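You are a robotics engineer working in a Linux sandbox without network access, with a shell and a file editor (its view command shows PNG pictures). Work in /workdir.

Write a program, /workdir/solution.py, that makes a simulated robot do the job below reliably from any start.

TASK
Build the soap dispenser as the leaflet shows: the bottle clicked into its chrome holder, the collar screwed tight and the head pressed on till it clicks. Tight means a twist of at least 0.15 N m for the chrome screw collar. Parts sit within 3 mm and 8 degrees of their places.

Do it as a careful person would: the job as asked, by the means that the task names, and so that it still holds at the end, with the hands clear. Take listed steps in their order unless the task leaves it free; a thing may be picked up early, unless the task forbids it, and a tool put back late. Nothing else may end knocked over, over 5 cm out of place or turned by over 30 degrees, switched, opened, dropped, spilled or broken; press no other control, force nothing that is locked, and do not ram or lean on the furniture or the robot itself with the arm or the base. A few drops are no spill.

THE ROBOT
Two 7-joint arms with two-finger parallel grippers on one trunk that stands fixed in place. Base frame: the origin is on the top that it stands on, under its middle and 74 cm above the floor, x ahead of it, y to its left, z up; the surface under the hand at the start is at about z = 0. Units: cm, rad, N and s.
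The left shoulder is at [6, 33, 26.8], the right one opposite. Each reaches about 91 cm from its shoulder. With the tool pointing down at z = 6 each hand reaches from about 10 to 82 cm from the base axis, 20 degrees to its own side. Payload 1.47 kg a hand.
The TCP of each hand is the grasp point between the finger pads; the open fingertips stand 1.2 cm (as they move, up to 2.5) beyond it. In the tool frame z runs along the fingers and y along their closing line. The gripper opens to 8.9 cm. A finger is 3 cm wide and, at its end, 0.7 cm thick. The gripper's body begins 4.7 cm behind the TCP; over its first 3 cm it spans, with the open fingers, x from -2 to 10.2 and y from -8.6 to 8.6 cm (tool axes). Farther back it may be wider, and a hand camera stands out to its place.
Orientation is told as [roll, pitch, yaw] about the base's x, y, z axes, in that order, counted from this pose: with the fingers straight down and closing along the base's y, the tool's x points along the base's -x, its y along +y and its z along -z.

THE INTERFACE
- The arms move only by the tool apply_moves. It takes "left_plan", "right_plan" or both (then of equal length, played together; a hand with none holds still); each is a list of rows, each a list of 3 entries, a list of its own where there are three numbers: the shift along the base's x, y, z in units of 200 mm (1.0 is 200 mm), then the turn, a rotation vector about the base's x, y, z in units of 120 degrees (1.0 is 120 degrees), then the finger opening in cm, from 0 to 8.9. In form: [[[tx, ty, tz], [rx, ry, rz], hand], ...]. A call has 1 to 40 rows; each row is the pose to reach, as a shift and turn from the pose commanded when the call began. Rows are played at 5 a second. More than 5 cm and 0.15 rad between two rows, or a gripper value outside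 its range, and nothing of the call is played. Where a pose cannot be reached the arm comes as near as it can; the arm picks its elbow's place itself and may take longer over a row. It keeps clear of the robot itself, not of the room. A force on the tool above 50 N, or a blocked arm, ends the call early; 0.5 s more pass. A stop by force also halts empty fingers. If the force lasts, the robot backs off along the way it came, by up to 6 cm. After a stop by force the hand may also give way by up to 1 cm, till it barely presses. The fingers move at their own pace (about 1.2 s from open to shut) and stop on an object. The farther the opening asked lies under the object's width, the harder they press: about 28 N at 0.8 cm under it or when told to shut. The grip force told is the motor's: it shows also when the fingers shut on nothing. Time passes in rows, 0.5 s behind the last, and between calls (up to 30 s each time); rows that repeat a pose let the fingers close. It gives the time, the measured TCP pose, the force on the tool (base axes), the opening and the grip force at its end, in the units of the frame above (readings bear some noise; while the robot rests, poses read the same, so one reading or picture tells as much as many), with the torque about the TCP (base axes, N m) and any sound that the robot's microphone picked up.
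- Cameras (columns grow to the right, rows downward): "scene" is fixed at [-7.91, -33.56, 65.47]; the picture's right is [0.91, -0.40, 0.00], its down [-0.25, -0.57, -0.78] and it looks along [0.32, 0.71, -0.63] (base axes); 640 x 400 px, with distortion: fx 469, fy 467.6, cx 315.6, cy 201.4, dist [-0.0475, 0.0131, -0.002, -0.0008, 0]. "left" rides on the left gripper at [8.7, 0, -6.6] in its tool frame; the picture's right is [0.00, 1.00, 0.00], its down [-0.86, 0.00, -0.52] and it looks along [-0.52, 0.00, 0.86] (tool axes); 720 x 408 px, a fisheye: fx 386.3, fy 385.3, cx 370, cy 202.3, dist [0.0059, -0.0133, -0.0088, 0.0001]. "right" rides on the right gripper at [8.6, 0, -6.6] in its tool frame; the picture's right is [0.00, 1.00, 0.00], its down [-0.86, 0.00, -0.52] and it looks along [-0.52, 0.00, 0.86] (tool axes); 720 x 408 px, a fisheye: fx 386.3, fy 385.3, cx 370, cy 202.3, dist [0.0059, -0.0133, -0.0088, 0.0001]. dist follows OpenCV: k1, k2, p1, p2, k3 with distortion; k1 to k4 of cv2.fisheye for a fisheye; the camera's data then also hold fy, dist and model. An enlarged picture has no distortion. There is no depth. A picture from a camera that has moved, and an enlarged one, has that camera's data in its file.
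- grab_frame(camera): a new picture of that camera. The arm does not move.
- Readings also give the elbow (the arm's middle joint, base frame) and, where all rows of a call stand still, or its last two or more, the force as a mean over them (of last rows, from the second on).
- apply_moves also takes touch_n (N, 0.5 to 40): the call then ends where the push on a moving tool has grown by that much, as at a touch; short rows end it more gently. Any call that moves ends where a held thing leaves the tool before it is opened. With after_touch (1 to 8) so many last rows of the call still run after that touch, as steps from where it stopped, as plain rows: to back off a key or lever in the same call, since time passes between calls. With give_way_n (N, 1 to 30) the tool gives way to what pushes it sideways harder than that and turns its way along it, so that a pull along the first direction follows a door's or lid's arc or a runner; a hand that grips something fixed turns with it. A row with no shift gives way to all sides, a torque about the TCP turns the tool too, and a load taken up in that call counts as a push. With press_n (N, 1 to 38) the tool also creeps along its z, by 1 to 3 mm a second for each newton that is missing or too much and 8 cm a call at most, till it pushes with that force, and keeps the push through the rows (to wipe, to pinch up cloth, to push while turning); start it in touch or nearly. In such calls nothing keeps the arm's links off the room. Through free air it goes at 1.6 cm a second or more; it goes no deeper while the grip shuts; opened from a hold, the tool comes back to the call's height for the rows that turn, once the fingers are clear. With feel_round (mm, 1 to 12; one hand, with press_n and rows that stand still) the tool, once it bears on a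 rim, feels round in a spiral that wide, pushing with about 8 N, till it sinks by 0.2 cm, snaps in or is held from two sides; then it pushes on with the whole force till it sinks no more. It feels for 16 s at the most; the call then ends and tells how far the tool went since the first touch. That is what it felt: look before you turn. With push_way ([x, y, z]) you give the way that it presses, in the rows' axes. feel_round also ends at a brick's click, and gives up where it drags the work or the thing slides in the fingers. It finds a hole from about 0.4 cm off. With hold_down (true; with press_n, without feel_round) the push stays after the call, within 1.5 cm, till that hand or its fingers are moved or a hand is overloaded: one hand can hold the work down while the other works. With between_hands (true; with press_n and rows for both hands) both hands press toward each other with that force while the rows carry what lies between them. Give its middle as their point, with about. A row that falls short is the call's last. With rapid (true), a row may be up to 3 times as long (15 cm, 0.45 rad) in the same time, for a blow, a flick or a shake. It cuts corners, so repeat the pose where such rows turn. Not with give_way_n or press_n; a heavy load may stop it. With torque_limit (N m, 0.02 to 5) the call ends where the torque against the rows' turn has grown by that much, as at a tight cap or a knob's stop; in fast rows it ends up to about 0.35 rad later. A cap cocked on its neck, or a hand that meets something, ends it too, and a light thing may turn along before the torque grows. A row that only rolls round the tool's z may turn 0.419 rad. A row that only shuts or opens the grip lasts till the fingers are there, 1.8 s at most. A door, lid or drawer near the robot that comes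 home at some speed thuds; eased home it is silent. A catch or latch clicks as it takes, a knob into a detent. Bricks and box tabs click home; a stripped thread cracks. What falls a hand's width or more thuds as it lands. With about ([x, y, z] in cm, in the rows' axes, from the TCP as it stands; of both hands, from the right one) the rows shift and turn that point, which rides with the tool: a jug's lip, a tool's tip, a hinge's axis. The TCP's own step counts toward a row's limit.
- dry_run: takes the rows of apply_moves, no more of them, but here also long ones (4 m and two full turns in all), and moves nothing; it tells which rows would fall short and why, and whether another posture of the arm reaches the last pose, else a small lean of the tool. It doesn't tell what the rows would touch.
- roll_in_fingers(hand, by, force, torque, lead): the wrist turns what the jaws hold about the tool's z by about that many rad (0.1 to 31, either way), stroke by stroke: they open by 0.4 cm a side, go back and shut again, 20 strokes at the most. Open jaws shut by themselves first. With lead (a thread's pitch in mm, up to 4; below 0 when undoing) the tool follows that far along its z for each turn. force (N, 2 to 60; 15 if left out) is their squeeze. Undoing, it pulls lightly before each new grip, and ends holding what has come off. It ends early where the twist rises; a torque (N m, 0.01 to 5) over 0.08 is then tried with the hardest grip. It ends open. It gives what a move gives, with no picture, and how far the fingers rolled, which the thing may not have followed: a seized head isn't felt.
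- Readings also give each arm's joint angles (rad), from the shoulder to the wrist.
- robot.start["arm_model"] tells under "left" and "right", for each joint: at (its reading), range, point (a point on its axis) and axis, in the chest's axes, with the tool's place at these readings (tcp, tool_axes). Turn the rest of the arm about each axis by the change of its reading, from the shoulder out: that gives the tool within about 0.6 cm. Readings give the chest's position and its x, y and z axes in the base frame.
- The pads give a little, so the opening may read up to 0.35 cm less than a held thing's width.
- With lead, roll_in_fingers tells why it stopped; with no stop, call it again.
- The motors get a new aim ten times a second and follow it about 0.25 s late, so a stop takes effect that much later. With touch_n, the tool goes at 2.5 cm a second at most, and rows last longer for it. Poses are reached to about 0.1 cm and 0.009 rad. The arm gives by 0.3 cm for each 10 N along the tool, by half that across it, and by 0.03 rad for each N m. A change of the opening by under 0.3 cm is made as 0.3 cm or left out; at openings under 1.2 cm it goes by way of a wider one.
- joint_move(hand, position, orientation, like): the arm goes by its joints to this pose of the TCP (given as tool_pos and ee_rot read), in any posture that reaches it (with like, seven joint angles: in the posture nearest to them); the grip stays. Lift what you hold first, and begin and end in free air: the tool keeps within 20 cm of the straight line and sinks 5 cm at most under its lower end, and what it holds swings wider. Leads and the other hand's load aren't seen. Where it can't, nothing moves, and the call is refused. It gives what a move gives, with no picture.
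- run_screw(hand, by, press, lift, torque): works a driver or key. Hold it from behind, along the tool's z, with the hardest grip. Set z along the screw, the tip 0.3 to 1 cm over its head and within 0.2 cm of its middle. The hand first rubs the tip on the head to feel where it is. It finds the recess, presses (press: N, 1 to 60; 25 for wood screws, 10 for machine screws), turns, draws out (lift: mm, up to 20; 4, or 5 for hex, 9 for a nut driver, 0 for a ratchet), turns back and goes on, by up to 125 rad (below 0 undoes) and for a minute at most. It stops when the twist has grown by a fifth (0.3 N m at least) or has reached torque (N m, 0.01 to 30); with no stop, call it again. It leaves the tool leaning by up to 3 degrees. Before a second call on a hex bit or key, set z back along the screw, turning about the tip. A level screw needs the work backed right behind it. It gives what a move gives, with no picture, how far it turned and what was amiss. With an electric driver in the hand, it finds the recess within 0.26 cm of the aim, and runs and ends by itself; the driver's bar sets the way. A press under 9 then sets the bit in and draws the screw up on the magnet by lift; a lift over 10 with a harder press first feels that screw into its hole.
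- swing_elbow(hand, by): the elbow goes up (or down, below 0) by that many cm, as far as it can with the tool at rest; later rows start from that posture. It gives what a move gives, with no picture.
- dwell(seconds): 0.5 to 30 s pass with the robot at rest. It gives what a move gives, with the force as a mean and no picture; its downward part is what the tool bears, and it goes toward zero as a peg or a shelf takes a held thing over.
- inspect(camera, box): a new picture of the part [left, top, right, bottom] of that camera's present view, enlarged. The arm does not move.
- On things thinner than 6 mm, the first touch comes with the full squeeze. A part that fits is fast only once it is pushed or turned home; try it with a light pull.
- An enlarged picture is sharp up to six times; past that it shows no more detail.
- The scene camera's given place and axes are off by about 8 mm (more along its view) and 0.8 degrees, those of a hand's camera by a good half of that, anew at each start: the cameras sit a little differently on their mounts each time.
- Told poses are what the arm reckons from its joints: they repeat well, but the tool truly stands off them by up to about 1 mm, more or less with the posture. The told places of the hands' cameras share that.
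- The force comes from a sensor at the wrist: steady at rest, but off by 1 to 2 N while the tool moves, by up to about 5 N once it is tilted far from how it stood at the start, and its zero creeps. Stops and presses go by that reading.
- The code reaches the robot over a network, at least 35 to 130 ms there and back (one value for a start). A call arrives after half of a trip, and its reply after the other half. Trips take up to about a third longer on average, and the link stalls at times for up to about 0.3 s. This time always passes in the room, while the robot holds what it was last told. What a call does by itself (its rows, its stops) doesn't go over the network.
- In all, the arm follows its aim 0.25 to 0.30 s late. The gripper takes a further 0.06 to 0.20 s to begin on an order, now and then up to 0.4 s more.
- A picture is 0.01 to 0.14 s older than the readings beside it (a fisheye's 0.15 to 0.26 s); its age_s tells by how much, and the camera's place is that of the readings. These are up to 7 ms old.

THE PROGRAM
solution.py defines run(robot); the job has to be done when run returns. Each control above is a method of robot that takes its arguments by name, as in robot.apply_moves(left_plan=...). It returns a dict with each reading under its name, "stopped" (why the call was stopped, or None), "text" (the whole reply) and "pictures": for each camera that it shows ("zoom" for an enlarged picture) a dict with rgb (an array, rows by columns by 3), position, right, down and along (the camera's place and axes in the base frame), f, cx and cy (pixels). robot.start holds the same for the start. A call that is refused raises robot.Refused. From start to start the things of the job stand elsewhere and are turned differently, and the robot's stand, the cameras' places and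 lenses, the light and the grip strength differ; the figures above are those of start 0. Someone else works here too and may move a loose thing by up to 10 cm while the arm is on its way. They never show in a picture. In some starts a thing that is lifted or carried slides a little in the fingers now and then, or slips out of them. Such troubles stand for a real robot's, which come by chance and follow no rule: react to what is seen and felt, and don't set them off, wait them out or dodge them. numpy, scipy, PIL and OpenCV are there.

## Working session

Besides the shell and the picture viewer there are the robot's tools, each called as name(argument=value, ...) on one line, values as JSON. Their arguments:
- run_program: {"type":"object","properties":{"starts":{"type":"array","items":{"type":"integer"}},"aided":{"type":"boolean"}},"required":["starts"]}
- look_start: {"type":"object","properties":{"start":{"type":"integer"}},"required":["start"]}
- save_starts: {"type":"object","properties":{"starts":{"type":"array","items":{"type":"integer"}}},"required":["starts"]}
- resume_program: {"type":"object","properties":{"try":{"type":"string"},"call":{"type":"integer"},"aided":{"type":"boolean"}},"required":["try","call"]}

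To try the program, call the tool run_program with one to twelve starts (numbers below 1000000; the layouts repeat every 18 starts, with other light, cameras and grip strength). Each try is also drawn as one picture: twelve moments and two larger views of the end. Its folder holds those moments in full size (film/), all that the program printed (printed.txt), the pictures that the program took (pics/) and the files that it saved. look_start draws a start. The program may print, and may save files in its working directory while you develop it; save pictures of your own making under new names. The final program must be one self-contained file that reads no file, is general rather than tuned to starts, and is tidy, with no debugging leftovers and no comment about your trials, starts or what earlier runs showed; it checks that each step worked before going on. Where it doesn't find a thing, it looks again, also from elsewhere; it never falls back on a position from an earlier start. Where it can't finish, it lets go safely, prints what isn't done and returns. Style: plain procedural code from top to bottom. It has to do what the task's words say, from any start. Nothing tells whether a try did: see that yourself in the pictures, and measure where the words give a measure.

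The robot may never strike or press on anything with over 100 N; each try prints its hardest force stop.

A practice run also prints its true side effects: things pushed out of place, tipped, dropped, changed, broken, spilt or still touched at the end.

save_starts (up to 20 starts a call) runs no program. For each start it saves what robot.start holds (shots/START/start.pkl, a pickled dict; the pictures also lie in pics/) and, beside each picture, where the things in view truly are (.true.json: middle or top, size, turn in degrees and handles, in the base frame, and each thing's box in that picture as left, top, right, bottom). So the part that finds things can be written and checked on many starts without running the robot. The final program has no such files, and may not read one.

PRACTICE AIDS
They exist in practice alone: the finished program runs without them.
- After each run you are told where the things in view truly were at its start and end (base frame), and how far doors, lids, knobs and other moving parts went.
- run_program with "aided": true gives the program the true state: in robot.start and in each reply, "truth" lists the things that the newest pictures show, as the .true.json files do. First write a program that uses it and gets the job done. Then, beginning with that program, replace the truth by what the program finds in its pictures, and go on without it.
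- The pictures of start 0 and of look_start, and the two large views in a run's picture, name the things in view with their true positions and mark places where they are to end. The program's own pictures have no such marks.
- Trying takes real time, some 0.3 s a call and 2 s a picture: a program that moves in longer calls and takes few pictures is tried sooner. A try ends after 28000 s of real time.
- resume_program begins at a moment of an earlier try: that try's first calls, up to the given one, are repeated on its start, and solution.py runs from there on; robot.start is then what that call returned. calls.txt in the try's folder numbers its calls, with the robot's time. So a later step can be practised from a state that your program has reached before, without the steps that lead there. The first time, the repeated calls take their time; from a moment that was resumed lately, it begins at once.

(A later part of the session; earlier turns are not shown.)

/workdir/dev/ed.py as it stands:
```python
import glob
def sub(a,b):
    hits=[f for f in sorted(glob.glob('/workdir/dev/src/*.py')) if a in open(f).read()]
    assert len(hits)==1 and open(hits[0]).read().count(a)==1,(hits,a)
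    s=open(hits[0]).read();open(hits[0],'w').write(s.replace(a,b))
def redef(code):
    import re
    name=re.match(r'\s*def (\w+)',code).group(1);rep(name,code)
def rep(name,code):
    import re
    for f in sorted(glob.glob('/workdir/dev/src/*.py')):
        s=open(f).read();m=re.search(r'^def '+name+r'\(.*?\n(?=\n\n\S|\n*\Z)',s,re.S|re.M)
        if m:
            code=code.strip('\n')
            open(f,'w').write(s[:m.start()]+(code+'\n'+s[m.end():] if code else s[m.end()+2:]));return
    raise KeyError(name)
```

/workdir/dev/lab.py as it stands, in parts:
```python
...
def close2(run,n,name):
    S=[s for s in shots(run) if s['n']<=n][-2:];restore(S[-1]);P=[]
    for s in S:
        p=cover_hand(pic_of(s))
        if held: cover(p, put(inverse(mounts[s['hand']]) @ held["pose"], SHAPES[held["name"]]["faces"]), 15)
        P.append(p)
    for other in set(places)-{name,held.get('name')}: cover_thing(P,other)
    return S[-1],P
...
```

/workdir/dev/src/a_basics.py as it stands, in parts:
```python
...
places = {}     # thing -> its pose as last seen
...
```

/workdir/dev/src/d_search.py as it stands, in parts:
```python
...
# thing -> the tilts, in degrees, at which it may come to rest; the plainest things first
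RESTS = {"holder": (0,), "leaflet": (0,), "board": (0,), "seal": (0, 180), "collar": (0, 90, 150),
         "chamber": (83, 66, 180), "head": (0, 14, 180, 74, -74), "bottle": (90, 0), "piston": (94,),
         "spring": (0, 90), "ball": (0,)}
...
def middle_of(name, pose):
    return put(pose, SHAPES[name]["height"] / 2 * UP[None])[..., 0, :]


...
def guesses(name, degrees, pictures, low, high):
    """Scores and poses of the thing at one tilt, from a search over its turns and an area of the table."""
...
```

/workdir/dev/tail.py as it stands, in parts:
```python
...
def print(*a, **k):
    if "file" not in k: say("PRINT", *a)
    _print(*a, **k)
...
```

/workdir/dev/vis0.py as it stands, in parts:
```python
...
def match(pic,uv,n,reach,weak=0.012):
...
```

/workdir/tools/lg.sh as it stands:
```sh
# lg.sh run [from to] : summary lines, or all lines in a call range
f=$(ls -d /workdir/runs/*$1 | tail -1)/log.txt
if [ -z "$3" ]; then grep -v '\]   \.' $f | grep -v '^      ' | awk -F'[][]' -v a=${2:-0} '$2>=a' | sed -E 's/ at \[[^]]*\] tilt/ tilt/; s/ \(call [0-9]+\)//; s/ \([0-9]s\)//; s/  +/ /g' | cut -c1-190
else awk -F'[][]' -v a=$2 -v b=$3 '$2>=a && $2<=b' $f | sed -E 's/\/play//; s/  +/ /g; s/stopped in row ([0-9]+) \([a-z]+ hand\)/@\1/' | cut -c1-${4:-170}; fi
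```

run_program(starts=[138,0,1,2,3,6,7,8,13,16,17], aided=true)

```text
start 138: the program ran to its end; ended at 1415 s after 1312 calls; force stops 0; side effects: none; picture: runs/051_start138/film.png
truly, at the start (base frame, cm): blue neck seal middle [9.8, 18.1, 0.5], turned -52.0 degrees; white pump chamber middle [31.2, -23.3, 1.0], turned -23.0 degrees; steel valve ball middle [16.2, -25.0, 2.5], turned -92.0 degrees; steel pump spring middle [19.8, -8.8, 1.8], turned 120.0 degrees; green pump piston middle [20.8, -27.9, 4.2], turned -92.0 degrees; frosted square bottle middle [14.8, 6.4, 2.9], turned 70.0 degrees; chrome screw collar middle [28.1, 12.8, 1.7], turned 114.0 degrees; chrome pump head middle [10.6, -8.5, 1.4], turned 130.0 degrees; leaflet middle [53.9, -19.0, 13.3], turned -84.0 degrees; pump parts board middle [18.4, -32.1, 4.4], turned -92.0 degrees; wash bag middle [38.4, -61.8, 6.3], turned 6.0 degrees
truly, at the end (base frame, cm): white pump chamber middle [20.0, -9.0, 7.0], turned -78.0 degrees; steel pump spring middle [20.0, -9.1, 9.8], turned 97.0 degrees; green pump piston middle [20.0, -9.0, 14.0], turned -144.0 degrees; frosted square bottle middle [20.0, -9.0, 6.2], turned -4.0 degrees; chrome screw collar middle [20.0, -9.0, 12.0], turned 85.0 degrees; chrome pump head middle [18.3, -9.0, 17.7], turned -89.0 degrees; wash bag middle [38.5, 44.1, 6.3], turned -6.0 degrees; wash bag middle [38.4, -61.8, 6.3], turned 6.0 degrees
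DROP seal [16. 18.  6.]
Mishap: the seal has slipped out of the fingers
DROP head [ 9. -9.  9.]
Mishap: the head has slipped out of the fingers
Mishap: no hand can get at the head
The dispenser is built.

start 0: the program ran to its end; ended at 1565 s after 1550 calls; force stops 0; side effects: none; picture: runs/051_start0/film.png
truly, at the start (base frame, cm): blue neck seal middle [28.0, 31.1, 0.5], turned 54.0 degrees; white pump chamber middle [9.2, 17.7, 1.0], turned -171.0 degrees; steel valve ball middle [14.3, 2.6, 2.5], turned -77.0 degrees; steel pump spring middle [15.4, 9.9, 1.3], turned 132.0 degrees; green pump piston middle [19.4, 0.9, 4.2], turned -77.0 degrees; frosted square bottle middle [22.3, 41.1, 2.9], turned 3.0 degrees; chrome screw collar middle [33.1, 46.6, 1.7], turned 88.0 degrees; chrome pump head middle [29.2, 18.4, 1.4], turned -174.0 degrees; leaflet middle [48.9, 21.9, 13.3], turned -96.0 degrees; wash bag middle [38.5, 74.1, 6.3], turned -6.0 degrees; pump parts board middle [18.3, -3.6, 4.4], turned -77.0 degrees; wash bag middle [38.4, -31.8, 6.3], turned 6.0 degrees
truly, at the end (base frame, cm): blue neck seal middle [20.0, 21.0, 11.7], turned 170.0 degrees; white pump chamber middle [20.0, 21.0, 7.0], turned -72.0 degrees; steel valve ball middle [20.0, 21.0, 8.7], turned -139.0 degrees; steel pump spring middle [20.0, 20.9, 9.8], turned 92.0 degrees; green pump piston middle [20.0, 21.0, 14.0], turned -157.0 degrees; frosted square bottle middle [20.0, 21.0, 6.2], turned -4.0 degrees; chrome screw collar middle [20.0, 21.0, 12.0], turned -1.0 degrees; chrome pump head middle [18.3, 21.0, 17.7], turned -91.0 degrees; wash bag middle [38.4, -31.8, 6.3], turned 6.0 degrees
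Mishap: the bottle does not go in as it is held
DROP seal [28. 31.  8.]
Mishap: the seal has slipped out of the fingers
DROP head [29. 17.  9.]
Mishap: the head has slipped out of the fingers
Mishap: the head does not go in as it is held
The dispenser is built.

start 1: the program ran to its end; ended at 2345 s after 1825 calls; force stops 1, the hardest at 50 N; side effects: none; picture: runs/051_start1/film.png
truly, at the start (base frame, cm): blue neck seal middle [41.7, 24.3, 0.5], turned -21.0 degrees; white pump chamber middle [31.0, 20.4, 2.6], turned -128.0 degrees; steel valve ball middle [15.4, 11.0, 2.5], turned -82.0 degrees; steel pump spring middle [23.5, 14.4, 0.8], turned 106.0 degrees; green pump piston middle [20.4, 8.9, 4.2], turned -82.0 degrees; frosted square bottle middle [39.2, 37.9, 2.9], turned -94.0 degrees; chrome screw collar middle [38.8, 15.5, 1.7], turned 153.0 degrees; chrome pump head middle [30.5, 6.9, 1.4], turned -51.0 degrees; leaflet middle [60.2, 15.4, 13.3], turned -95.0 degrees; wash bag middle [48.5, 74.1, 6.3], turned -6.0 degrees; pump parts board middle [18.8, 4.4, 4.4], turned -82.0 degrees; wash bag middle [48.4, -31.8, 6.3], turned 6.0 degrees
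truly, at the end (base frame, cm): blue neck seal middle [30.0, 21.0, 11.7], turned 75.0 degrees; white pump chamber middle [30.0, 21.0, 7.0], turned -128.0 degrees; steel valve ball middle [30.0, 21.0, 8.7], turned -5.0 degrees; steel pump spring middle [30.0, 21.0, 9.8], turned -48.0 degrees; green pump piston middle [30.0, 21.0, 14.0], turned -102.0 degrees; frosted square bottle middle [30.0, 21.0, 6.2], turned 86.0 degrees; chrome screw collar middle [30.0, 21.0, 12.0], turned 144.0 degrees; chrome pump head middle [50.9, 18.8, 3.2], turned -94.0 degrees
DROP seal [30. 21. 16.]
Mishap: the seal has slipped out over the dispenser
Mishap: the seal is not on the dispenser
Mishap: the seal is not on the dispenser
Mishap: the chamber has slipped out of the fingers
DROP head [30. 21. 23.]
Mishap: the head has slipped out over the dispenser
Mishap: the head is not on the dispenser
Mishap: the head is not on the dispenser
Mishap: the head is not where it was seen
Mishap: the head is not where it was seen
Mishap: the head is not on the dispenser
Mishap: the head is not where it was seen
Mishap: the head is not where it was seen
Mishap: the head is not on the dispenser
Mishap: stopped in row 3 (left hand): the force on the tool passed its limit at 50 N (the readings are from after the stop); the commanded pose is now the measured one
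Not done: head

start 2: the program ran to its end; ended at 3394 s after 5500 calls; force stops 0; side effects: none; picture: runs/051_start2/film.png
truly, at the start (base frame, cm): blue neck seal middle [31.8, 38.0, 0.5], turned 35.0 degrees; white pump chamber middle [31.3, 16.8, 1.0], turned -66.0 degrees; steel valve ball middle [18.3, 3.8, 2.5], turned -110.0 degrees; steel pump spring middle [13.3, -11.2, 2.1], turned -146.0 degrees; green pump piston middle [21.6, -0.5, 4.2], turned -110.0 degrees; frosted square bottle middle [25.9, 56.6, 2.9], turned 61.0 degrees; chrome screw collar middle [4.7, 18.1, 1.7], turned 142.0 degrees; chrome pump head middle [13.7, 14.1, 1.4], turned -136.0 degrees; wash bag middle [38.5, 74.1, 6.3], turned -6.0 degrees; leaflet middle [50.6, 27.2, 13.3], turned -91.0 degrees; pump parts board middle [18.1, -3.6, 4.4], turned -110.0 degrees; wash bag middle [38.4, -31.8, 6.3], turned 6.0 degrees
truly, at the end (base frame, cm): blue neck seal middle [20.1, 21.0, 11.9], turned -22.0 degrees; white pump chamber middle [20.1, 21.1, 7.1], turned -85.0 degrees; steel valve ball middle [20.1, 21.1, 8.9], turned 31.0 degrees; green pump piston middle [20.1, 21.1, 14.1], turned 153.0 degrees; frosted square bottle middle [20.0, 21.0, 6.3], turned 0.0 degrees; chrome screw collar middle [34.0, -5.0, 1.7], turned 1.0 degrees; chrome pump head middle [13.7, 14.1, 1.4], turned -136.0 degrees; wash bag middle [38.4, -31.8, 6.3], turned 6.0 degrees
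Mishap: the hand has stopped short of the bottle
DROP collar [ 5. 18. 10.]
Mishap: the collar has slipped out of the fingers
Mishap: the collar does not lie as it seemed to
Mishap: the collar does not lie as it seemed to
Mishap: the collar does not lie as it seemed to
Mishap: the collar does not lie as it seemed to
Mishap: the collar does not lie as it seemed to
Mishap: the collar does not lie as it seemed to
Mishap: the collar does not lie as it seemed to
Mishap: the collar does not lie as it seemed to
Mishap: the collar does not go in as it is held
Not done: collar, head

start 3: the program ran to its end; ended at 1239 s after 1249 calls; force stops 0; side effects: none; picture: runs/051_start3/film.png
truly, at the start (base frame, cm): blue neck seal middle [33.0, -8.3, 0.5], turned -1.0 degrees; white pump chamber middle [23.4, -11.7, 0.9], turned 47.0 degrees; steel valve ball middle [18.0, -37.7, 2.5], turned -62.0 degrees; steel pump spring middle [19.7, -2.8, 1.3], turned -49.0 degrees; green pump piston middle [23.4, -38.0, 4.2], turned -62.0 degrees; frosted square bottle middle [35.6, -21.7, 2.9], turned -60.0 degrees; chrome screw collar middle [29.7, 18.6, 1.7], turned 14.0 degrees; chrome pump head middle [28.4, -30.5, 1.4], turned -88.0 degrees; leaflet middle [55.0, -15.1, 13.3], turned -90.0 degrees; pump parts board middle [23.4, -42.8, 4.4], turned -62.0 degrees; wash bag middle [38.4, -71.8, 6.3], turned 6.0 degrees; wash bag middle [38.5, 34.1, 6.3], turned -6.0 degrees
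truly, at the end (base frame, cm): blue neck seal middle [19.9, -18.8, 11.8], turned 0.0 degrees; white pump chamber middle [20.0, -18.9, 7.0], turned -136.0 degrees; steel valve ball middle [20.0, -18.9, 8.7], turned 9.0 degrees; steel pump spring middle [20.0, -18.9, 9.8], turned -55.0 degrees; green pump piston middle [19.9, -18.9, 14.0], turned -47.0 degrees; frosted square bottle middle [19.9, -18.9, 6.2], turned 0.0 degrees; chrome screw collar middle [19.9, -18.9, 12.0], turned -8.0 degrees; chrome pump head middle [18.3, -18.9, 17.7], turned -90.0 degrees; wash bag middle [38.5, 34.1, 6.3], turned -6.0 degrees; pump parts board middle [23.3, -42.7, 4.4], turned -62.0 degrees
DROP collar [30. 19. 10.]
Mishap: the collar has slipped out of the fingers
DROP head [ 30. -31.   9.]
Mishap: the head has slipped out of the fingers
Mishap: the head does not go in as it is held
The dispenser is built.

start 6: the program ran to its end; ended at 965 s after 789 calls; force stops 0; side effects: none; picture: runs/051_start6/film.png
truly, at the start (base frame, cm): blue neck seal middle [28.2, -0.1, 0.5], turned -139.0 degrees; white pump chamber middle [41.0, -41.2, 1.0], turned -145.0 degrees; steel valve ball middle [17.4, -21.8, 2.5], turned -83.0 degrees; steel pump spring middle [27.0, -46.1, 1.3], turned 43.0 degrees; green pump piston middle [22.3, -24.0, 4.2], turned -83.0 degrees; frosted square bottle middle [12.4, 10.8, 2.9], turned -42.0 degrees; chrome screw collar middle [27.2, 8.2, 1.7], turned -31.0 degrees; chrome pump head middle [12.6, -2.3, 1.4], turned -66.0 degrees; leaflet middle [50.5, -1.6, 13.3], turned -90.0 degrees; wash bag middle [38.4, -61.8, 6.3], turned 6.0 degrees; pump parts board middle [20.6, -28.4, 4.4], turned -83.0 degrees
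truly, at the end (base frame, cm): blue neck seal middle [20.0, -9.0, 11.8], turned -159.0 degrees; white pump chamber middle [20.0, -9.0, 7.0], turned -120.0 degrees; steel valve ball middle [20.0, -9.0, 8.7], turned 93.0 degrees; steel pump spring middle [20.0, -9.0, 9.8], turned 108.0 degrees; green pump piston middle [20.0, -9.0, 14.0], turned -72.0 degrees; frosted square bottle middle [20.0, -9.0, 6.2], turned -3.0 degrees; chrome screw collar middle [20.0, -9.0, 12.0], turned -54.0 degrees; chrome pump head middle [18.4, -9.0, 17.8], turned -89.0 degrees; wash bag middle [38.5, 44.1, 6.3], turned -6.0 degrees; wash bag middle [38.4, -61.8, 6.3], turned 6.0 degrees
DROP seal [20. -9. 16.]
Mishap: the seal has slipped out over the dispenser
DROP head [14. -2.  9.]
Mishap: the head has slipped out of the fingers
The dispenser is built.

start 7: the program ran to its end; ended at 1191 s after 1168 calls; force stops 0; side effects: none; picture: runs/051_start7/film.png
truly, at the start (base frame, cm): blue neck seal middle [38.4, 14.5, 0.5], turned -30.0 degrees; white pump chamber middle [23.8, 0.7, 1.0], turned 109.0 degrees; steel valve ball middle [10.6, -7.5, 2.5], turned -50.0 degrees; steel pump spring middle [8.0, 4.1, 1.3], turned -145.0 degrees; green pump piston middle [16.0, -6.7, 4.2], turned -50.0 degrees; frosted square bottle middle [31.5, 30.8, 2.9], turned -162.0 degrees; chrome screw collar middle [15.9, 22.0, 1.7], turned 84.0 degrees; chrome pump head middle [28.2, 16.6, 1.4], turned -13.0 degrees; leaflet middle [54.6, 10.8, 13.3], turned -93.0 degrees; pump parts board middle [16.9, -11.4, 4.4], turned -50.0 degrees
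truly, at the end (base frame, cm): blue neck seal middle [20.0, 11.0, 11.8], turned -50.0 degrees; white pump chamber middle [20.0, 11.0, 7.0], turned 114.0 degrees; steel valve ball middle [20.0, 11.0, 8.7], turned 58.0 degrees; steel pump spring middle [20.0, 11.0, 9.8], turned 170.0 degrees; green pump piston middle [20.0, 11.0, 14.0], turned -40.0 degrees; frosted square bottle middle [20.0, 11.0, 6.2], turned -4.0 degrees; chrome screw collar middle [20.0, 11.0, 12.0], turned 107.0 degrees; chrome pump head middle [18.3, 11.0, 17.7], turned -90.0 degrees; wash bag middle [38.4, -41.8, 6.3], turned 6.0 degrees
DROP seal [20. 11. 16.]
Mishap: the seal has slipped out over the dispenser
DROP head [28. 17. 28.]
Mishap: the head has slipped out of the fingers
The dispenser is built.

start 8: the program ran to its end; ended at 3862 s after 3708 calls; force stops 0; side effects: none; picture: runs/051_start8/film.png
truly, at the start (base frame, cm): blue neck seal middle [44.1, 52.1, 0.5], turned 139.0 degrees; white pump chamber middle [19.7, 5.4, 1.0], turned -92.0 degrees; steel valve ball middle [38.6, 19.7, 2.5], turned -95.0 degrees; steel pump spring middle [13.4, 21.5, 1.3], turned 176.0 degrees; green pump piston middle [42.9, 16.6, 4.2], turned -95.0 degrees; frosted square bottle middle [33.7, 35.0, 2.9], turned 59.0 degrees; chrome screw collar middle [46.7, 33.1, 1.7], turned -178.0 degrees; chrome pump head middle [46.7, -10.3, 1.4], turned -4.0 degrees; pump parts board middle [40.4, 12.6, 4.4], turned -95.0 degrees; leaflet middle [63.6, 22.7, 13.3], turned -96.0 degrees; wash bag middle [48.5, 74.1, 6.3], turned -6.0 degrees; wash bag middle [48.4, -31.8, 6.3], turned 6.0 degrees
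truly, at the end (base frame, cm): blue neck seal middle [30.0, 21.0, 11.8], turned 71.0 degrees; white pump chamber middle [30.0, 21.0, 7.0], turned -174.0 degrees; steel valve ball middle [30.0, 21.0, 8.7], turned -123.0 degrees; steel pump spring middle [30.0, 21.1, 9.8], turned 171.0 degrees; green pump piston middle [30.0, 21.0, 14.0], turned -106.0 degrees; frosted square bottle middle [30.0, 21.0, 6.2], turned -93.0 degrees; chrome screw collar middle [30.0, 21.0, 12.0], turned -9.0 degrees; chrome pump head middle [23.0, 18.4, 1.4], turned 122.0 degrees
DROP collar [47. 33. 10.]
Mishap: the collar has slipped out of the fingers
Mishap: the collar does not go in as it is held
Mishap: the collar does not lie as it seemed to
Mishap: the collar does not lie as it seemed to
Mishap: the collar does not lie as it seemed to
Mishap: the collar does not go in as it is held
Mishap: the collar does not go in as it is held
DROP head [47. -9.  9.]
Mishap: the head has slipped out of the fingers
Mishap: the head is not on the dispenser
Mishap: the head is not on the dispenser
Mishap: the head is not on the dispenser
Mishap: the head has slipped out of the fingers
Mishap: the head is not on the dispenser
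Mishap: the head is not on the dispenser
Mishap: no hand can get at the head
Mishap: no hand can get at the head
Mishap: no hand can get at the head
Not done: head

start 13: the program ran to its end; ended at 1035 s after 860 calls; force stops 0; side effects: none; picture: runs/051_start13/film.png
truly, at the start (base frame, cm): blue neck seal middle [45.0, -19.1, 0.5], turned 166.0 degrees; white pump chamber middle [40.9, -53.8, 1.0], turned 88.0 degrees; steel valve ball middle [29.6, -32.0, 2.5], turned -90.0 degrees; steel pump spring middle [15.5, -16.1, 1.3], turned 60.0 degrees; green pump piston middle [34.2, -34.8, 4.2], turned -90.0 degrees; frosted square bottle middle [43.9, -32.4, 2.9], turned -80.0 degrees; chrome screw collar middle [37.5, 12.3, 1.7], turned 46.0 degrees; chrome pump head middle [20.0, -35.8, 1.4], turned -1.0 degrees; leaflet middle [63.2, -11.5, 13.3], turned -86.0 degrees; pump parts board middle [32.0, -39.0, 4.4], turned -90.0 degrees; wash bag middle [48.4, -71.8, 6.3], turned 6.0 degrees; wash bag middle [48.5, 34.1, 6.3], turned -6.0 degrees
truly, at the end (base frame, cm): blue neck seal middle [30.0, -19.0, 11.8], turned 176.0 degrees; white pump chamber middle [29.9, -19.0, 7.0], turned -38.0 degrees; steel valve ball middle [29.9, -19.0, 8.7], turned -122.0 degrees; steel pump spring middle [29.9, -19.0, 9.8], turned 68.0 degrees; green pump piston middle [30.0, -19.0, 14.0], turned -57.0 degrees; frosted square bottle middle [30.0, -19.0, 6.2], turned 86.0 degrees; chrome screw collar middle [30.0, -19.0, 12.0], turned -4.0 degrees; chrome pump head middle [28.3, -19.0, 17.7], turned -89.0 degrees; pump parts board middle [32.0, -39.0, 4.4], turned -90.0 degrees
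DROP piston [ 30. -19.  20.]
Mishap: the piston has slipped out over the dispenser
DROP head [ 20. -34.   9.]
Mishap: the head has slipped out of the fingers
Mishap: the hand has stopped short of the head
The dispenser is built.

start 16: the program ran to its end; ended at 1270 s after 944 calls; force stops 0; side effects: none; picture: runs/051_start16/film.png
truly, at the start (base frame, cm): blue neck seal middle [29.7, 0.9, 0.5], turned 93.0 degrees; white pump chamber middle [22.3, 11.0, 1.0], turned -61.0 degrees; steel valve ball middle [17.4, -4.9, 2.5], turned -111.0 degrees; steel pump spring middle [35.9, -28.9, 1.3], turned 95.0 degrees; green pump piston middle [20.7, -9.2, 4.2], turned -111.0 degrees; frosted square bottle middle [17.6, 13.6, 2.9], turned 113.0 degrees; chrome screw collar middle [28.7, 31.0, 1.7], turned -38.0 degrees; chrome pump head middle [30.1, 10.2, 1.4], turned 170.0 degrees; leaflet middle [58.5, 1.0, 13.3], turned -89.0 degrees; pump parts board middle [17.2, -12.3, 4.4], turned -111.0 degrees; wash bag middle [43.5, 59.1, 6.3], turned -6.0 degrees
truly, at the end (base frame, cm): blue neck seal middle [25.0, 6.0, 11.8], turned 109.0 degrees; white pump chamber middle [24.9, 6.0, 7.0], turned -49.0 degrees; steel valve ball middle [24.9, 6.0, 8.7], turned -100.0 degrees; steel pump spring middle [25.0, 5.9, 9.8], turned 157.0 degrees; green pump piston middle [25.0, 6.0, 14.0], turned -101.0 degrees; frosted square bottle middle [25.0, 6.0, 6.2], turned -4.0 degrees; chrome screw collar middle [25.0, 6.0, 12.0], turned -83.0 degrees; chrome pump head middle [23.3, 6.0, 17.7], turned -91.0 degrees; wash bag middle [43.4, -46.8, 6.3], turned 6.0 degrees; wash bag middle [43.5, 59.1, 6.3], turned -6.0 degrees
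Mishap: the chamber has slipped out of the fingers
DROP collar [29. 31. 10.]
Mishap: the collar has slipped out of the fingers
DROP head [32. 11.  9.]
Mishap: the head has slipped out of the fingers
The dispenser is built.

start 17: the program ran to its end; ended at 1083 s after 912 calls; force stops 0; side effects: none; picture: runs/051_start17/film.png
truly, at the start (base frame, cm): blue neck seal middle [44.2, 13.5, 0.5], turned 166.0 degrees; white pump chamber middle [17.3, -7.3, 1.0], turned 5.0 degrees; steel valve ball middle [39.0, 2.4, 2.5], turned -90.0 degrees; steel pump spring middle [17.8, 8.2, 1.3], turned -69.0 degrees; green pump piston middle [43.6, -0.4, 4.2], turned -90.0 degrees; frosted square bottle middle [21.6, 21.9, 2.9], turned 53.0 degrees; chrome screw collar middle [20.4, 32.8, 1.7], turned 158.0 degrees; chrome pump head middle [38.3, 20.2, 1.4], turned -113.0 degrees; pump parts board middle [41.3, -4.6, 4.4], turned -90.0 degrees; leaflet middle [62.1, 13.2, 13.3], turned -85.0 degrees; wash bag middle [48.5, 64.1, 6.3], turned -6.0 degrees
truly, at the end (base frame, cm): blue neck seal middle [30.0, 11.0, 11.7], turned 147.0 degrees; steel valve ball middle [30.0, 11.0, 8.7], turned -95.0 degrees; steel pump spring middle [30.1, 11.0, 9.8], turned -99.0 degrees; green pump piston middle [30.0, 11.0, 14.0], turned -96.0 degrees; frosted square bottle middle [30.0, 11.0, 6.2], turned -4.0 degrees; chrome screw collar middle [30.0, 11.0, 12.0], turned 161.0 degrees; chrome pump head middle [28.3, 11.0, 17.7], turned -90.0 degrees; wash bag middle [48.4, -41.8, 6.3], turned 6.0 degrees
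DROP chamber [17. -7.  9.]
Mishap: the chamber has slipped out of the fingers
DROP head [36. 14. 28.]
Mishap: the head has slipped out of the fingers
The dispenser is built.
```

```bash
cd /workdir; n=$(grep "DROP collar" runs/051_start2/log.txt | sed -E 's/^\[([0-9]+)\].*/\1/'); bash tools/lg.sh 051_start2 $n | head -32 | cut -c1-150; echo ....; bash tools/lg.sh 051_start2 $n | tail -22 | cut -c1-150
```

```text
[715] PRINT DROP collar [ 5. 18. 10.]
[717] PRINT Mishap: the collar has slipped out of the fingers
[739] survey 
[815] comb_table collar tilt 0.0 | TRUE [-4.2, 11.9, 1.7] tilt 180 yaw 76.0 err [-0.33 0.42 0. ] (15s)
[1210] plan_grasp collar goalz 11.0 left pitch 50 width 4.55 merit -0.61 at [-3.01 12.73 2.82] way [5.92 1.59 5.14] (73s)
[1213] REFUSED joint_move it found no way there; nothing moved
[1215] REFUSED joint_move it found no way there; nothing moved
[1215] close_in collar False last score [0.1]
[1489] plan_grasp collar goalz 11.0 left pitch 50 width 4.55 merit -1.40 at [-3.84 12.51 2.92] way [5.66 0. 5.66] (66s)
[1491] REFUSED joint_move it found no way there; nothing moved
[1493] REFUSED joint_move it found no way there; nothing moved
[1493] close_in collar False last score [0.1]
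[1552] plan_grasp collar goalz 11.0 left pitch 50 width 4.55 merit -3.59 at [-3.84 12.51 2.92] way [5.66 0. 5.66] (26s)
[1554] REFUSED joint_move it found no way there; nothing moved
[1556] REFUSED joint_move it found no way there; nothing moved
[1556] close_in collar False last score [0.1]
[1576] plan_grasp collar goalz 11.0 right pitch 50 width 4.55 merit 0.78 at [-3.84 12.51 2.92] way [0. 0. 8.] (11s)
[1579] REFUSED joint_move it found no way there; nothing moved
[1581] REFUSED joint_move it found no way there; nothing moved
[1582] REFUSED joint_move it found no way there; nothing moved
[1584] REFUSED joint_move it found no way there; nothing moved
[1584] close_in collar False last score [0.1]
[1632] plan_grasp collar goalz 11.0 left pitch 50 width 4.55 merit -4.35 at [-3.84 12.51 2.92] way [5.66 0. 5.66] (24s)
[1634] REFUSED joint_move it found no way there; nothing moved
[1636] REFUSED joint_move it found no way there; nothing moved
[1636] close_in collar False last score [0.1]
[1684] plan_grasp collar goalz 11.0 left pitch 50 width 4.55 merit -5.02 at [-3.84 12.51 2.92] way [5.66 0. 5.66] (23s)
[1686] REFUSED joint_move it found no way there; nothing moved
[1688] REFUSED joint_move it found no way there; nothing moved
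[1688] close_in collar False last score [0.1]
[1688] PRINT Mishap: the collar does not lie as it seemed to
[1733] plan_grasp collar goalz 11.0 left pitch 50 width 4.55 merit -6.19 at [-3.84 12.51 2.92] way [5.66 0. 5.66] (22s)
....
[5267] aim score [0.31] spot [20.1 21.26 0. ] chamber tilt 0.0 | TRUE [20.0, 21.2, 7.0] tilt 0 yaw -65.0 err [0.1 0.06 0.03]
[5272] aim score [0.27] spot [19.81 21.15 0. ] piston tilt 1.8 | TRUE [19.9, 21.2, 14.0] tilt 1 yaw 172.0 err [ 0.01 -0.01 -0. ]
[5273] measure_load scores [0.5] in tool [0.2 0.01 1.93] collar tilt 0.0 | TRUE [20.0, 21.0, 23.0] tilt 180 yaw 1.0 err [ 0.03 -0.04 0.06]
[5302] lower collar True bottom [20. 21.09 14.19]
[5353] lower collar False bottom [20.34 21.44 12.45]
[5355] measure_load scores [0.49] in tool [0.24 0.01 1.9 ] collar tilt 0.3 | TRUE [20.1, 21.3, 23.1] tilt 179 yaw 1.0 err [-0.01 -0.05 0.04]
[5362] aim score [0.36] spot [20.06 21.2 0. ] chamber tilt 0.0 | TRUE [20.1, 21.1, 7.1] tilt 0 yaw -78.0 err [-0.04 0.1 -0.07]
[5367] aim score [0.28] spot [20.11 21.24 0. ] piston tilt 0.8 | TRUE [20.1, 21.2, 14.1] tilt 1 yaw 161.0 err [-0.04 0.03 -0.1 ]
[5368] measure_load scores [0.51] in tool [0.24 0.01 1.9 ] collar tilt 0.2 | TRUE [19.9, 21.1, 23.1] tilt 179 yaw 1.0 err [ 0.05 -0.05 0.01]
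[5371] lower collar True bottom [20.15 21.21 14.2 ]
[5419] lower collar False bottom [20.16 21.47 12.44]
[5421] measure_load scores [0.49] in tool [0.24 0.01 1.9 ] collar tilt 0.5 | TRUE [20.0, 21.3, 23.0] tilt 179 yaw 1.0 err [-0.02 -0.09 0.05]
[5428] aim score [0.36] spot [20.06 21.16 0. ] chamber tilt 0.0 | TRUE [20.1, 21.1, 7.1] tilt 0 yaw -82.0 err [-0.04 0.06 -0.07]
[5433] aim score [0.27] spot [20.03 21.18 0. ] piston tilt 3.7 | TRUE [20.0, 21.2, 14.1] tilt 0 yaw 156.0 err [-0.14 0.11 -0.11]
[5434] measure_load scores [0.5] in tool [0.24 0.01 1.9 ] collar tilt 0.2 | TRUE [19.8, 21.1, 23.1] tilt 179 yaw 1.0 err [ 0.1 -0.07 0.01]
[5437] lower collar True bottom [20.08 21.19 14.25]
[5485] lower collar False bottom [20.35 21.19 12.45]
[5486] PRINT Mishap: the collar does not go in as it is held
[5487] measure_load scores [0.49] in tool [0.26 0. 1.87] collar tilt 0.4 | TRUE [20.0, 21.2, 23.1] tilt 179 yaw 1.0 err [ 0.08 -0.04 0.01]
[5492] measure_load scores [0.53] in tool [0.26 0. 1.87] collar tilt 0.1 | TRUE [33.9, -4.9, 12.2] tilt 179 yaw 1.0 err [ 0.02 -0.11 -0.03]
[5500] PRINT Not done: collar, head
[5500] END cpu 1829 real 6432
```

```bash
cd /workdir && n=$(grep "DROP collar" runs/051_start8/log.txt | sed -E 's/^\[([0-9]+)\].*/\1/'); bash tools/lg.sh 051_start8 $n | grep -v "aim \|close_in\|nozzle_turn\|REFUSED\|survey" | awk '/DROP head/{exit} {print}' | sed -E 's/ way.*//; s/ yaw [-0-9.]+//; s/in tool \[[^]]*\]//' | cut -c1-130 | awk 'NR<=34 || /PRINT|note_load/'
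```

```text
[536] PRINT DROP collar [47. 33. 10.]
[538] PRINT Mishap: the collar has slipped out of the fingers
[567] plan_grasp collar goalz 11.0 left pitch -90 width 4.55 merit 0.04 at [46.33 28.73 3.12]
[575] find_near score 0.37 collar tilt 150.0 | TRUE [45.5, 26.4, 1.7] tilt 180 err [ 0.47 -0.45 0.17]
[578] plan_grasp collar goalz 11.0 NONE
[587] find_near score 0.38 collar tilt 0.0 | TRUE [45.5, 26.4, 1.7] tilt 180 err [ 0.07 -0.1 -0. ]
[599] plan_grasp collar goalz 11.0 left pitch 0 width 4.55 merit 1.84 at [45.57 26.3 2.84]
[607] find_near score 0.37 collar tilt 150.0 | TRUE [45.5, 26.4, 1.7] tilt 180 err [0.33 0.7 0.17]
[621] plan_grasp collar goalz 11.0 left pitch -90 width 4.55 merit 0.03 at [46.11 28.52 3.12]
[628] find_near score 0.39 collar tilt 0.0 | TRUE [45.5, 26.4, 1.7] tilt 180 err [ 0.07 -0.03 0. ]
[640] plan_grasp collar goalz 11.0 left pitch 0 width 4.55 merit 1.84 at [45.57 26.37 2.84]
[647] find_near score 0.37 collar tilt 150.0 | TRUE [45.5, 26.4, 1.7] tilt 180 err [0.38 0.7 0.17]
[655] plan_grasp collar goalz 11.0 left pitch -90 width 4.55 merit 0.04 at [46.26 28.49 3.12]
[662] find_near score 0.40 collar tilt 150.0 | TRUE [45.5, 26.4, 1.7] tilt 180 err [ 0.45 -0.48 0.17]
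[665] plan_grasp collar goalz 11.0 NONE
[665] plan_grasp collar goalz 0.1 NONE
[819] plan_grasp collar goalz 1.2 NONE (17s)
[828] plan_grasp collar goalz 2.3 left pitch 130 width 4.55 merit 1.86 at [45.67 26.01 3.54]
[835] find_near score 0.32 collar tilt 0.0 | TRUE [45.5, 26.4, 1.7] tilt 180 err [-0.31 0.53 -0. ]
[847] plan_grasp collar goalz 2.3 left pitch 50 width 4.55 merit 1.26 at [45.43 27.84 3.11]
[854] find_near score 0.44 collar tilt 0.0 | TRUE [45.5, 26.4, 1.7] tilt 180 err [ 0.06 0.17 -0. ]
[861] note_load  collar tilt 0.0 | TRUE [45.5, 26.4, 1.7] tilt 180 err [ 0.04 0.18 -0.02]
[864] measure_load scores [0.57]  collar tilt 0.4 | TRUE [45.5, 26.4, 9.7] tilt 180 err [ 0.04 0.19 -0.02]
[867] measure_load scores [0.58]  collar tilt 0.2 | TRUE [44.0, 36.9, 12.2] tilt 180 err [-0.06 0.16 -0. ]
[884] plan_grasp collar goalz 11.0 left pitch 0 width 4.55 merit 1.84 at [43.97 37.11 2.83]
[891] find_near score 0.35 collar tilt 0.1 | TRUE [44.0, 37.0, 1.7] tilt 180 err [ 0.14 -0.35 -0.01]
[898] note_load  collar tilt 0.1 | TRUE [44.1, 37.0, 1.7] tilt 180 err [ 0.02 -0.37 0.02]
[901] measure_load scores [0.27]  collar tilt 0.1 | TRUE [44.1, 37.0, 9.7] tilt 179 err [-0.01 -0.35 -0.05]
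[915] measure_load scores [0.2]  collar tilt 0.2 | TRUE [29.9, 21.5, 23.1] tilt 180 err [-0. -0.45 0.01]
[963] lower collar False bottom [29.84 21.2 17.43]
[965] measure_load scores [0.22]  collar tilt 0.3 | TRUE [30.0, 21.4, 23.1] tilt 180 err [-0.06 -0.39 -0. ]
[978] measure_load scores [0.2]  collar tilt 0.3 | TRUE [30.0, 21.3, 23.0] tilt 179 err [-0.03 -0.32 -0.02]
[1011] lower collar True bottom [30.13 20.66 14.12]
[1081] lower collar False bottom [30.05 20.79 12.17]
[1276] PRINT Mishap: the collar does not go in as it is held
[1548] note_load  collar tilt 0.5 | TRUE [45.7, 49.2, 1.7] tilt 180 err [-0.06 0.13 -0. ]
[1726] PRINT Mishap: the collar does not lie as it seemed to
[1868] PRINT Mishap: the collar does not lie as it seemed to
[2012] PRINT Mishap: the collar does not lie as it seemed to
[2112] note_load  collar tilt 0.0 | TRUE [24.2, 53.0, 1.7] tilt 180 err [-0.36 -0.29 0.02]
[2271] note_load  collar tilt 61.2 | TRUE [29.5, 20.8, 22.6] tilt 179 err [0.84 0.92 0.01]
[2444] PRINT Mishap: the collar does not go in as it is held
[2559] note_load  collar tilt 0.1 | TRUE [45.3, 50.7, 1.7] tilt 179 err [-0.27 -0.25 0.03]
[2563] note_load  collar tilt 60.0 | TRUE [45.3, 50.7, 10.1] tilt 178 err [-1.14 -1.7 -0.38]
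[2805] PRINT Mishap: the collar does not go in as it is held
[2856] note_load  collar tilt 149.9 | TRUE [47.0, 50.4, 1.8] tilt 146 err [-0.15 -0.11 0.09]
[3050] note_load  head tilt 0.1 | TRUE [46.7, -10.3, 1.4] tilt 0 err [0.01 0.02 0.02]
```

```bash
cd /workdir; python - <<'E'
exec(open('/workdir/dev/ed.py').read())
sub('''"collar": (0, 90, 150),''','''"collar": (0, 90, 148, 180),''')
E
cat > /tmp/c1.py <<'E'
exec(open('/workdir/dev/lab.py').read())
import re
name=sys.argv[1]
for run in sys.argv[3:]:
    L=[l for l in open(f'/workdir/runs/{run}/log.txt') if 'find_near' in l and f' {name} at' in l]
    for l in L[:int(sys.argv[2])]:
        n=int(re.match(r'\[(\d+)',l).group(1));t=re.search(r'TRUE.*? tilt (\d+)',l)
        s,P=close2(run,n,name);spot=middle_of(name,places[name])
        sc={d:round(float(max([g[0] for g in guesses(name,d,P,spot[:2]-3.5,spot[:2]+3.5)],default=0)),2) for d in RESTS[name]}
        print(run,n,'true',t and t.group(1),sc,flush=True)
E
(timeout 500 python /tmp/c1.py collar 12 051_start8 051_start2 > /tmp/o1.txt 2>&1 & timeout 500 python /tmp/c1.py collar 1 $(cd runs; ls -d 050_* 046_*) > /tmp/o2.txt 2>&1; wait; cat /tmp/o1.txt /tmp/o2.txt)
```

```text
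051_start8 527 true 0 {0: 0.49, 90: 0.17, 148: 0.25, 180: 0.21}
051_start8 575 true 180 {0: 0.41, 90: 0.25, 148: 0.41, 180: 0.53}
051_start8 587 true 180 {0: 0.41, 90: 0.17, 148: 0.36, 180: 0.55}
051_start8 607 true 180 {0: 0.36, 90: 0.26, 148: 0.36, 180: 0.5}
051_start8 628 true 180 {0: 0.42, 90: 0.23, 148: 0.4, 180: 0.53}
051_start8 647 true 180 {0: 0.35, 90: 0.28, 148: 0.36, 180: 0.5}
051_start8 662 true 180 {0: 0.44, 90: 0.23, 148: 0.4, 180: 0.55}
051_start8 835 true 180 {0: 0.3, 90: 0.29, 148: 0.28, 180: 0.51}
051_start8 854 true 180 {0: 0.44, 90: 0.23, 148: 0.37, 180: 0.58}
051_start8 891 true 180 {0: 0.41, 90: 0.26, 148: 0.34, 180: 0.52}
051_start8 1305 true 180 {0: 0.38, 90: 0.28, 148: 0.32, 180: 0.54}
051_start8 1317 true 180 {0: 0.41, 90: 0.18, 148: 0.36, 180: 0.55}
051_start2 706 true 0 {0: 0.6, 90: 0.15, 148: 0.22, 180: 0.24}
051_start2 5173 true 180 {0: 0.46, 90: 0.19, 148: 0.34, 180: 0.53}
046_start114 538 true None {0: 0.49, 90: 0.17, 148: 0.22, 180: 0.24}
046_start115 846 true None {0: 0.42, 90: 0.17, 148: 0.2, 180: 0.25}
046_start116 528 true None {0: 0.65, 90: 0.17, 148: 0.23, 180: 0.26}
046_start118 522 true None {0: 0.57, 90: 0.17, 148: 0.22, 180: 0.25}
046_start120 666 true None {0: 0.48, 90: 0.15, 148: 0.23, 180: 0.25}
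046_start121 464 true None {0: 0.52, 90: 0.17, 148: 0.2, 180: 0.2}
046_start122 534 true None {0: 0.53, 90: 0.17, 148: 0.22, 180: 0.22}
046_start123 885 true None {0: 0.51, 90: 0.2, 148: 0.21, 180: 0.23}
046_start124 795 true None {0: 0.57, 90: 0.2, 148: 0.22, 180: 0.23}
046_start127 600 true None {0: 0.56, 90: 0.19, 148: 0.22, 180: 0.25}
050_start130 574 true None {0: 0.46, 90: 0.16, 148: 0.22, 180: 0.24}
050_start131 486 true None {0: 0.58, 90: 0.15, 148: 0.23, 180: 0.22}
050_start132 500 true None {0: 0.57, 90: 0.18, 148: 0.25, 180: 0.28}
050_start133 579 true None {0: 0.45, 90: 0.19, 148: 0.22, 180: 0.24}
050_start134 477 true None {0: 0.6, 90: 0.14, 148: 0.23, 180: 0.25}
050_start135 590 true None {0: 0.49, 90: 0.15, 148: 0.24, 180: 0.23}
050_start136 520 true None {0: 0.53, 90: 0.18, 148: 0.21, 180: 0.23}
050_start137 490 true None {0: 0.56, 90: 0.19, 148: 0.24, 180: 0.24}
050_start138 562 true None {0: 0.5, 90: 0.15, 148: 0.21, 180: 0.24}
050_start139 456 true None {0: 0.59, 90: 0.16, 148: 0.22, 180: 0.23}
050_start140 513 true None {0: 0.47, 90: 0.15, 148: 0.2, 180: 0.21}
```

```bash
cd /workdir && python - <<'E'
exec(open('/workdir/dev/ed.py').read())
sub('''"collar": (0, 90, 148, 180),''','''"collar": (0, 90, 147, 180),''')
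E
cat > tools/hd.sh <<'E'
n=$(grep "DROP $2" /workdir/runs/$1/log.txt | sed -E 's/^\[([0-9]+)\].*/\1/')
bash /workdir/tools/lg.sh $1 ${3:-$n} | grep -v "aim \|close_in\|nozzle_turn\|REFUSED\|survey" | sed -E 's/ way.*//; s/ yaw [-0-9.]+//; s/in tool \[[^]]*\]//; s/scores \[[^]]*\]//; s/ head//; s/merit ([-0-9.]+) at.*/\1/' | cut -c1-120
E
bash tools/hd.sh 051_start8 head | head -62
```

```text
[3052] PRINT DROP [47. -9. 9.]
[3054] PRINT Mishap: the has slipped out of the fingers
[3079] plan_grasp goalz 16.9 NONE
[3087] find_near score 0.38 tilt 180.0 | TRUE [47.5, 1.3, 1.4] tilt 180 err [-0.14 0.04 -0. ]
[3090] plan_grasp goalz 16.9 NONE
[3090] plan_grasp goalz 0.1 NONE
[3154] plan_grasp goalz 0.9 NONE (11s)
[3182] plan_grasp goalz 2.0 left pitch -110 width 1.69 0.26
[3190] find_near score 0.44 tilt 180.0 | TRUE [47.5, 1.3, 1.4] tilt 180 err [ 0.01 0.15 -0. ]
[3197] note_load  tilt 180.0 | TRUE [47.5, 1.3, 1.4] tilt 180 err [-0. 0.12 -0. ]
[3200] measure_load   tilt 180.0 | TRUE [47.5, 1.3, 9.5] tilt 180 err [ 0.04 0.14 -0.02]
[3201] measure_load   tilt 180.0 | TRUE [47.5, 1.3, 9.5] tilt 180 err [ 0.04 0.14 -0.02]
[3202] measure_load   tilt 180.0 | TRUE [47.5, 1.3, 9.5] tilt 180 err [ 0.04 0.14 -0.02]
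[3207] measure_load   tilt 100.0 | TRUE [44.2, 37.0, 6.4] tilt 100 err [-0.1 0.08 -0.04]
[3224] plan_grasp goalz 16.9 left pitch 60 width 3.12 0.41
[3234] find_near score 0.49 tilt 74.0 | TRUE [44.6, 37.4, 0.9] tilt 74 err [-0.09 0.04 -0.01]
[3250] plan_grasp goalz 16.9 left pitch 40 width 3.12 1.01
[3257] find_near score 0.51 tilt 74.0 | TRUE [44.6, 37.4, 0.9] tilt 74 err [-0.1 0.06 -0.01]
[3264] note_load  tilt 74.0 | TRUE [44.6, 37.4, 0.9] tilt 74 err [-0.18 0.06 -0.02]
[3267] measure_load   tilt 74.0 | TRUE [44.5, 37.4, 8.8] tilt 74 err [-0.12 0.04 0.01]
[3276] measure_load   tilt 0.3 | TRUE [28.2, 21.0, 22.6] tilt 0 err [0.02 0.01 0.14]
[3284] lower True bottom [30. 20.98 17.46]
[3307] PRINT Mishap: the is not on the dispenser
[3318] PRINT Mishap: the is not on the dispenser
[3351] plan_grasp goalz 16.9 left pitch 40 width 3.12 0.86
[3359] find_near score 0.44 tilt 74.0 | TRUE [30.3, 28.8, 0.9] tilt 74 err [-0.07 -0.03 -0.01]
[3366] note_load  tilt 74.0 | TRUE [30.2, 28.8, 0.9] tilt 74 err [-0.04 0.02 -0.03]
[3369] measure_load   tilt 73.9 | TRUE [30.2, 28.8, 8.8] tilt 74 err [-0.02 0.03 0.05]
[3379] measure_load   tilt 0.1 | TRUE [28.2, 21.0, 22.7] tilt 1 err [0.03 0.05 0.05]
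[3387] lower True bottom [30.01 20.99 17.3 ]
[3406] PRINT Mishap: the is not on the dispenser
[3430] plan_grasp goalz 16.9 NONE
[3438] find_near score 0.34 tilt 180.0 | TRUE [17.4, 27.6, 1.4] tilt 180 err [ 0.15 -0.14 0. ]
[3441] plan_grasp goalz 16.9 NONE
[3441] plan_grasp goalz 0.1 NONE
[3473] plan_grasp goalz 0.9 NONE (11s)
[3514] plan_grasp goalz 2.0 right pitch -110 width 1.69 -0.03
[3523] find_near score 0.46 tilt 180.0 | TRUE [17.4, 27.6, 1.4] tilt 180 err [ 0.06 -0.11 -0. ]
[3530] note_load  tilt 180.0 | TRUE [17.5, 27.6, 1.4] tilt 180 err [ 0.01 -0.07 -0. ]
[3533] measure_load   tilt 180.0 | TRUE [17.4, 27.6, 9.5] tilt 180 err [ 0.05 -0.05 -0.1 ]
[3534] measure_load   tilt 179.9 | TRUE [17.5, 27.6, 9.4] tilt 180 err [-0.05 -0.03 -0.02]
[3535] measure_load   tilt 179.9 | TRUE [17.5, 27.6, 9.4] tilt 180 err [-0.05 -0.03 -0.02]
[3540] measure_load   tilt 99.9 | TRUE [26.1, -2.8, 6.4] tilt 100 err [-0.07 0.01 -0.08]
[3542] PRINT Mishap: the has slipped out of the fingers
[3559] PRINT Mishap: the is not on the dispenser
[3597] plan_grasp goalz 16.9 left pitch 50 width 3.12 0.86
[3605] find_near score 0.50 tilt 74.0 | TRUE [27.8, -2.1, 0.9] tilt 74 err [-0.06 0.1 -0.01]
[3612] note_load  tilt 74.1 | TRUE [27.8, -2.1, 0.9] tilt 74 err [-0.15 0.13 0.03]
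[3615] measure_load   tilt 74.0 | TRUE [27.7, -2.1, 8.8] tilt 74 err [-0.09 0.1 0.08]
[3624] measure_load   tilt 0.1 | TRUE [28.4, 21.1, 22.6] tilt 1 err [-0.1 0.02 0.22]
[3632] lower True bottom [30.02 21.02 17.45]
[3651] PRINT Mishap: the is not on the dispenser
[3675] plan_grasp goalz 16.9 NONE
[3683] find_near score 0.38 tilt 180.0 | TRUE [23.0, 18.4, 1.4] tilt 180 err [-0.01 0.11 -0. ]
[3686] plan_grasp goalz 16.9 NONE
[3686] plan_grasp goalz 0.1 NONE
[3686] plan_grasp goalz 0.9 NONE (13s)
[3686] plan_grasp goalz 2.0 NONE (12s)
[3686] plan_grasp goalz 2.1 NONE (12s)
[3686] plan_grasp goalz 3.2 NONE (12s)
[3686] PRINT Mishap: no hand can get at the
[3686] plan_grasp goalz 16.9 NONE
```

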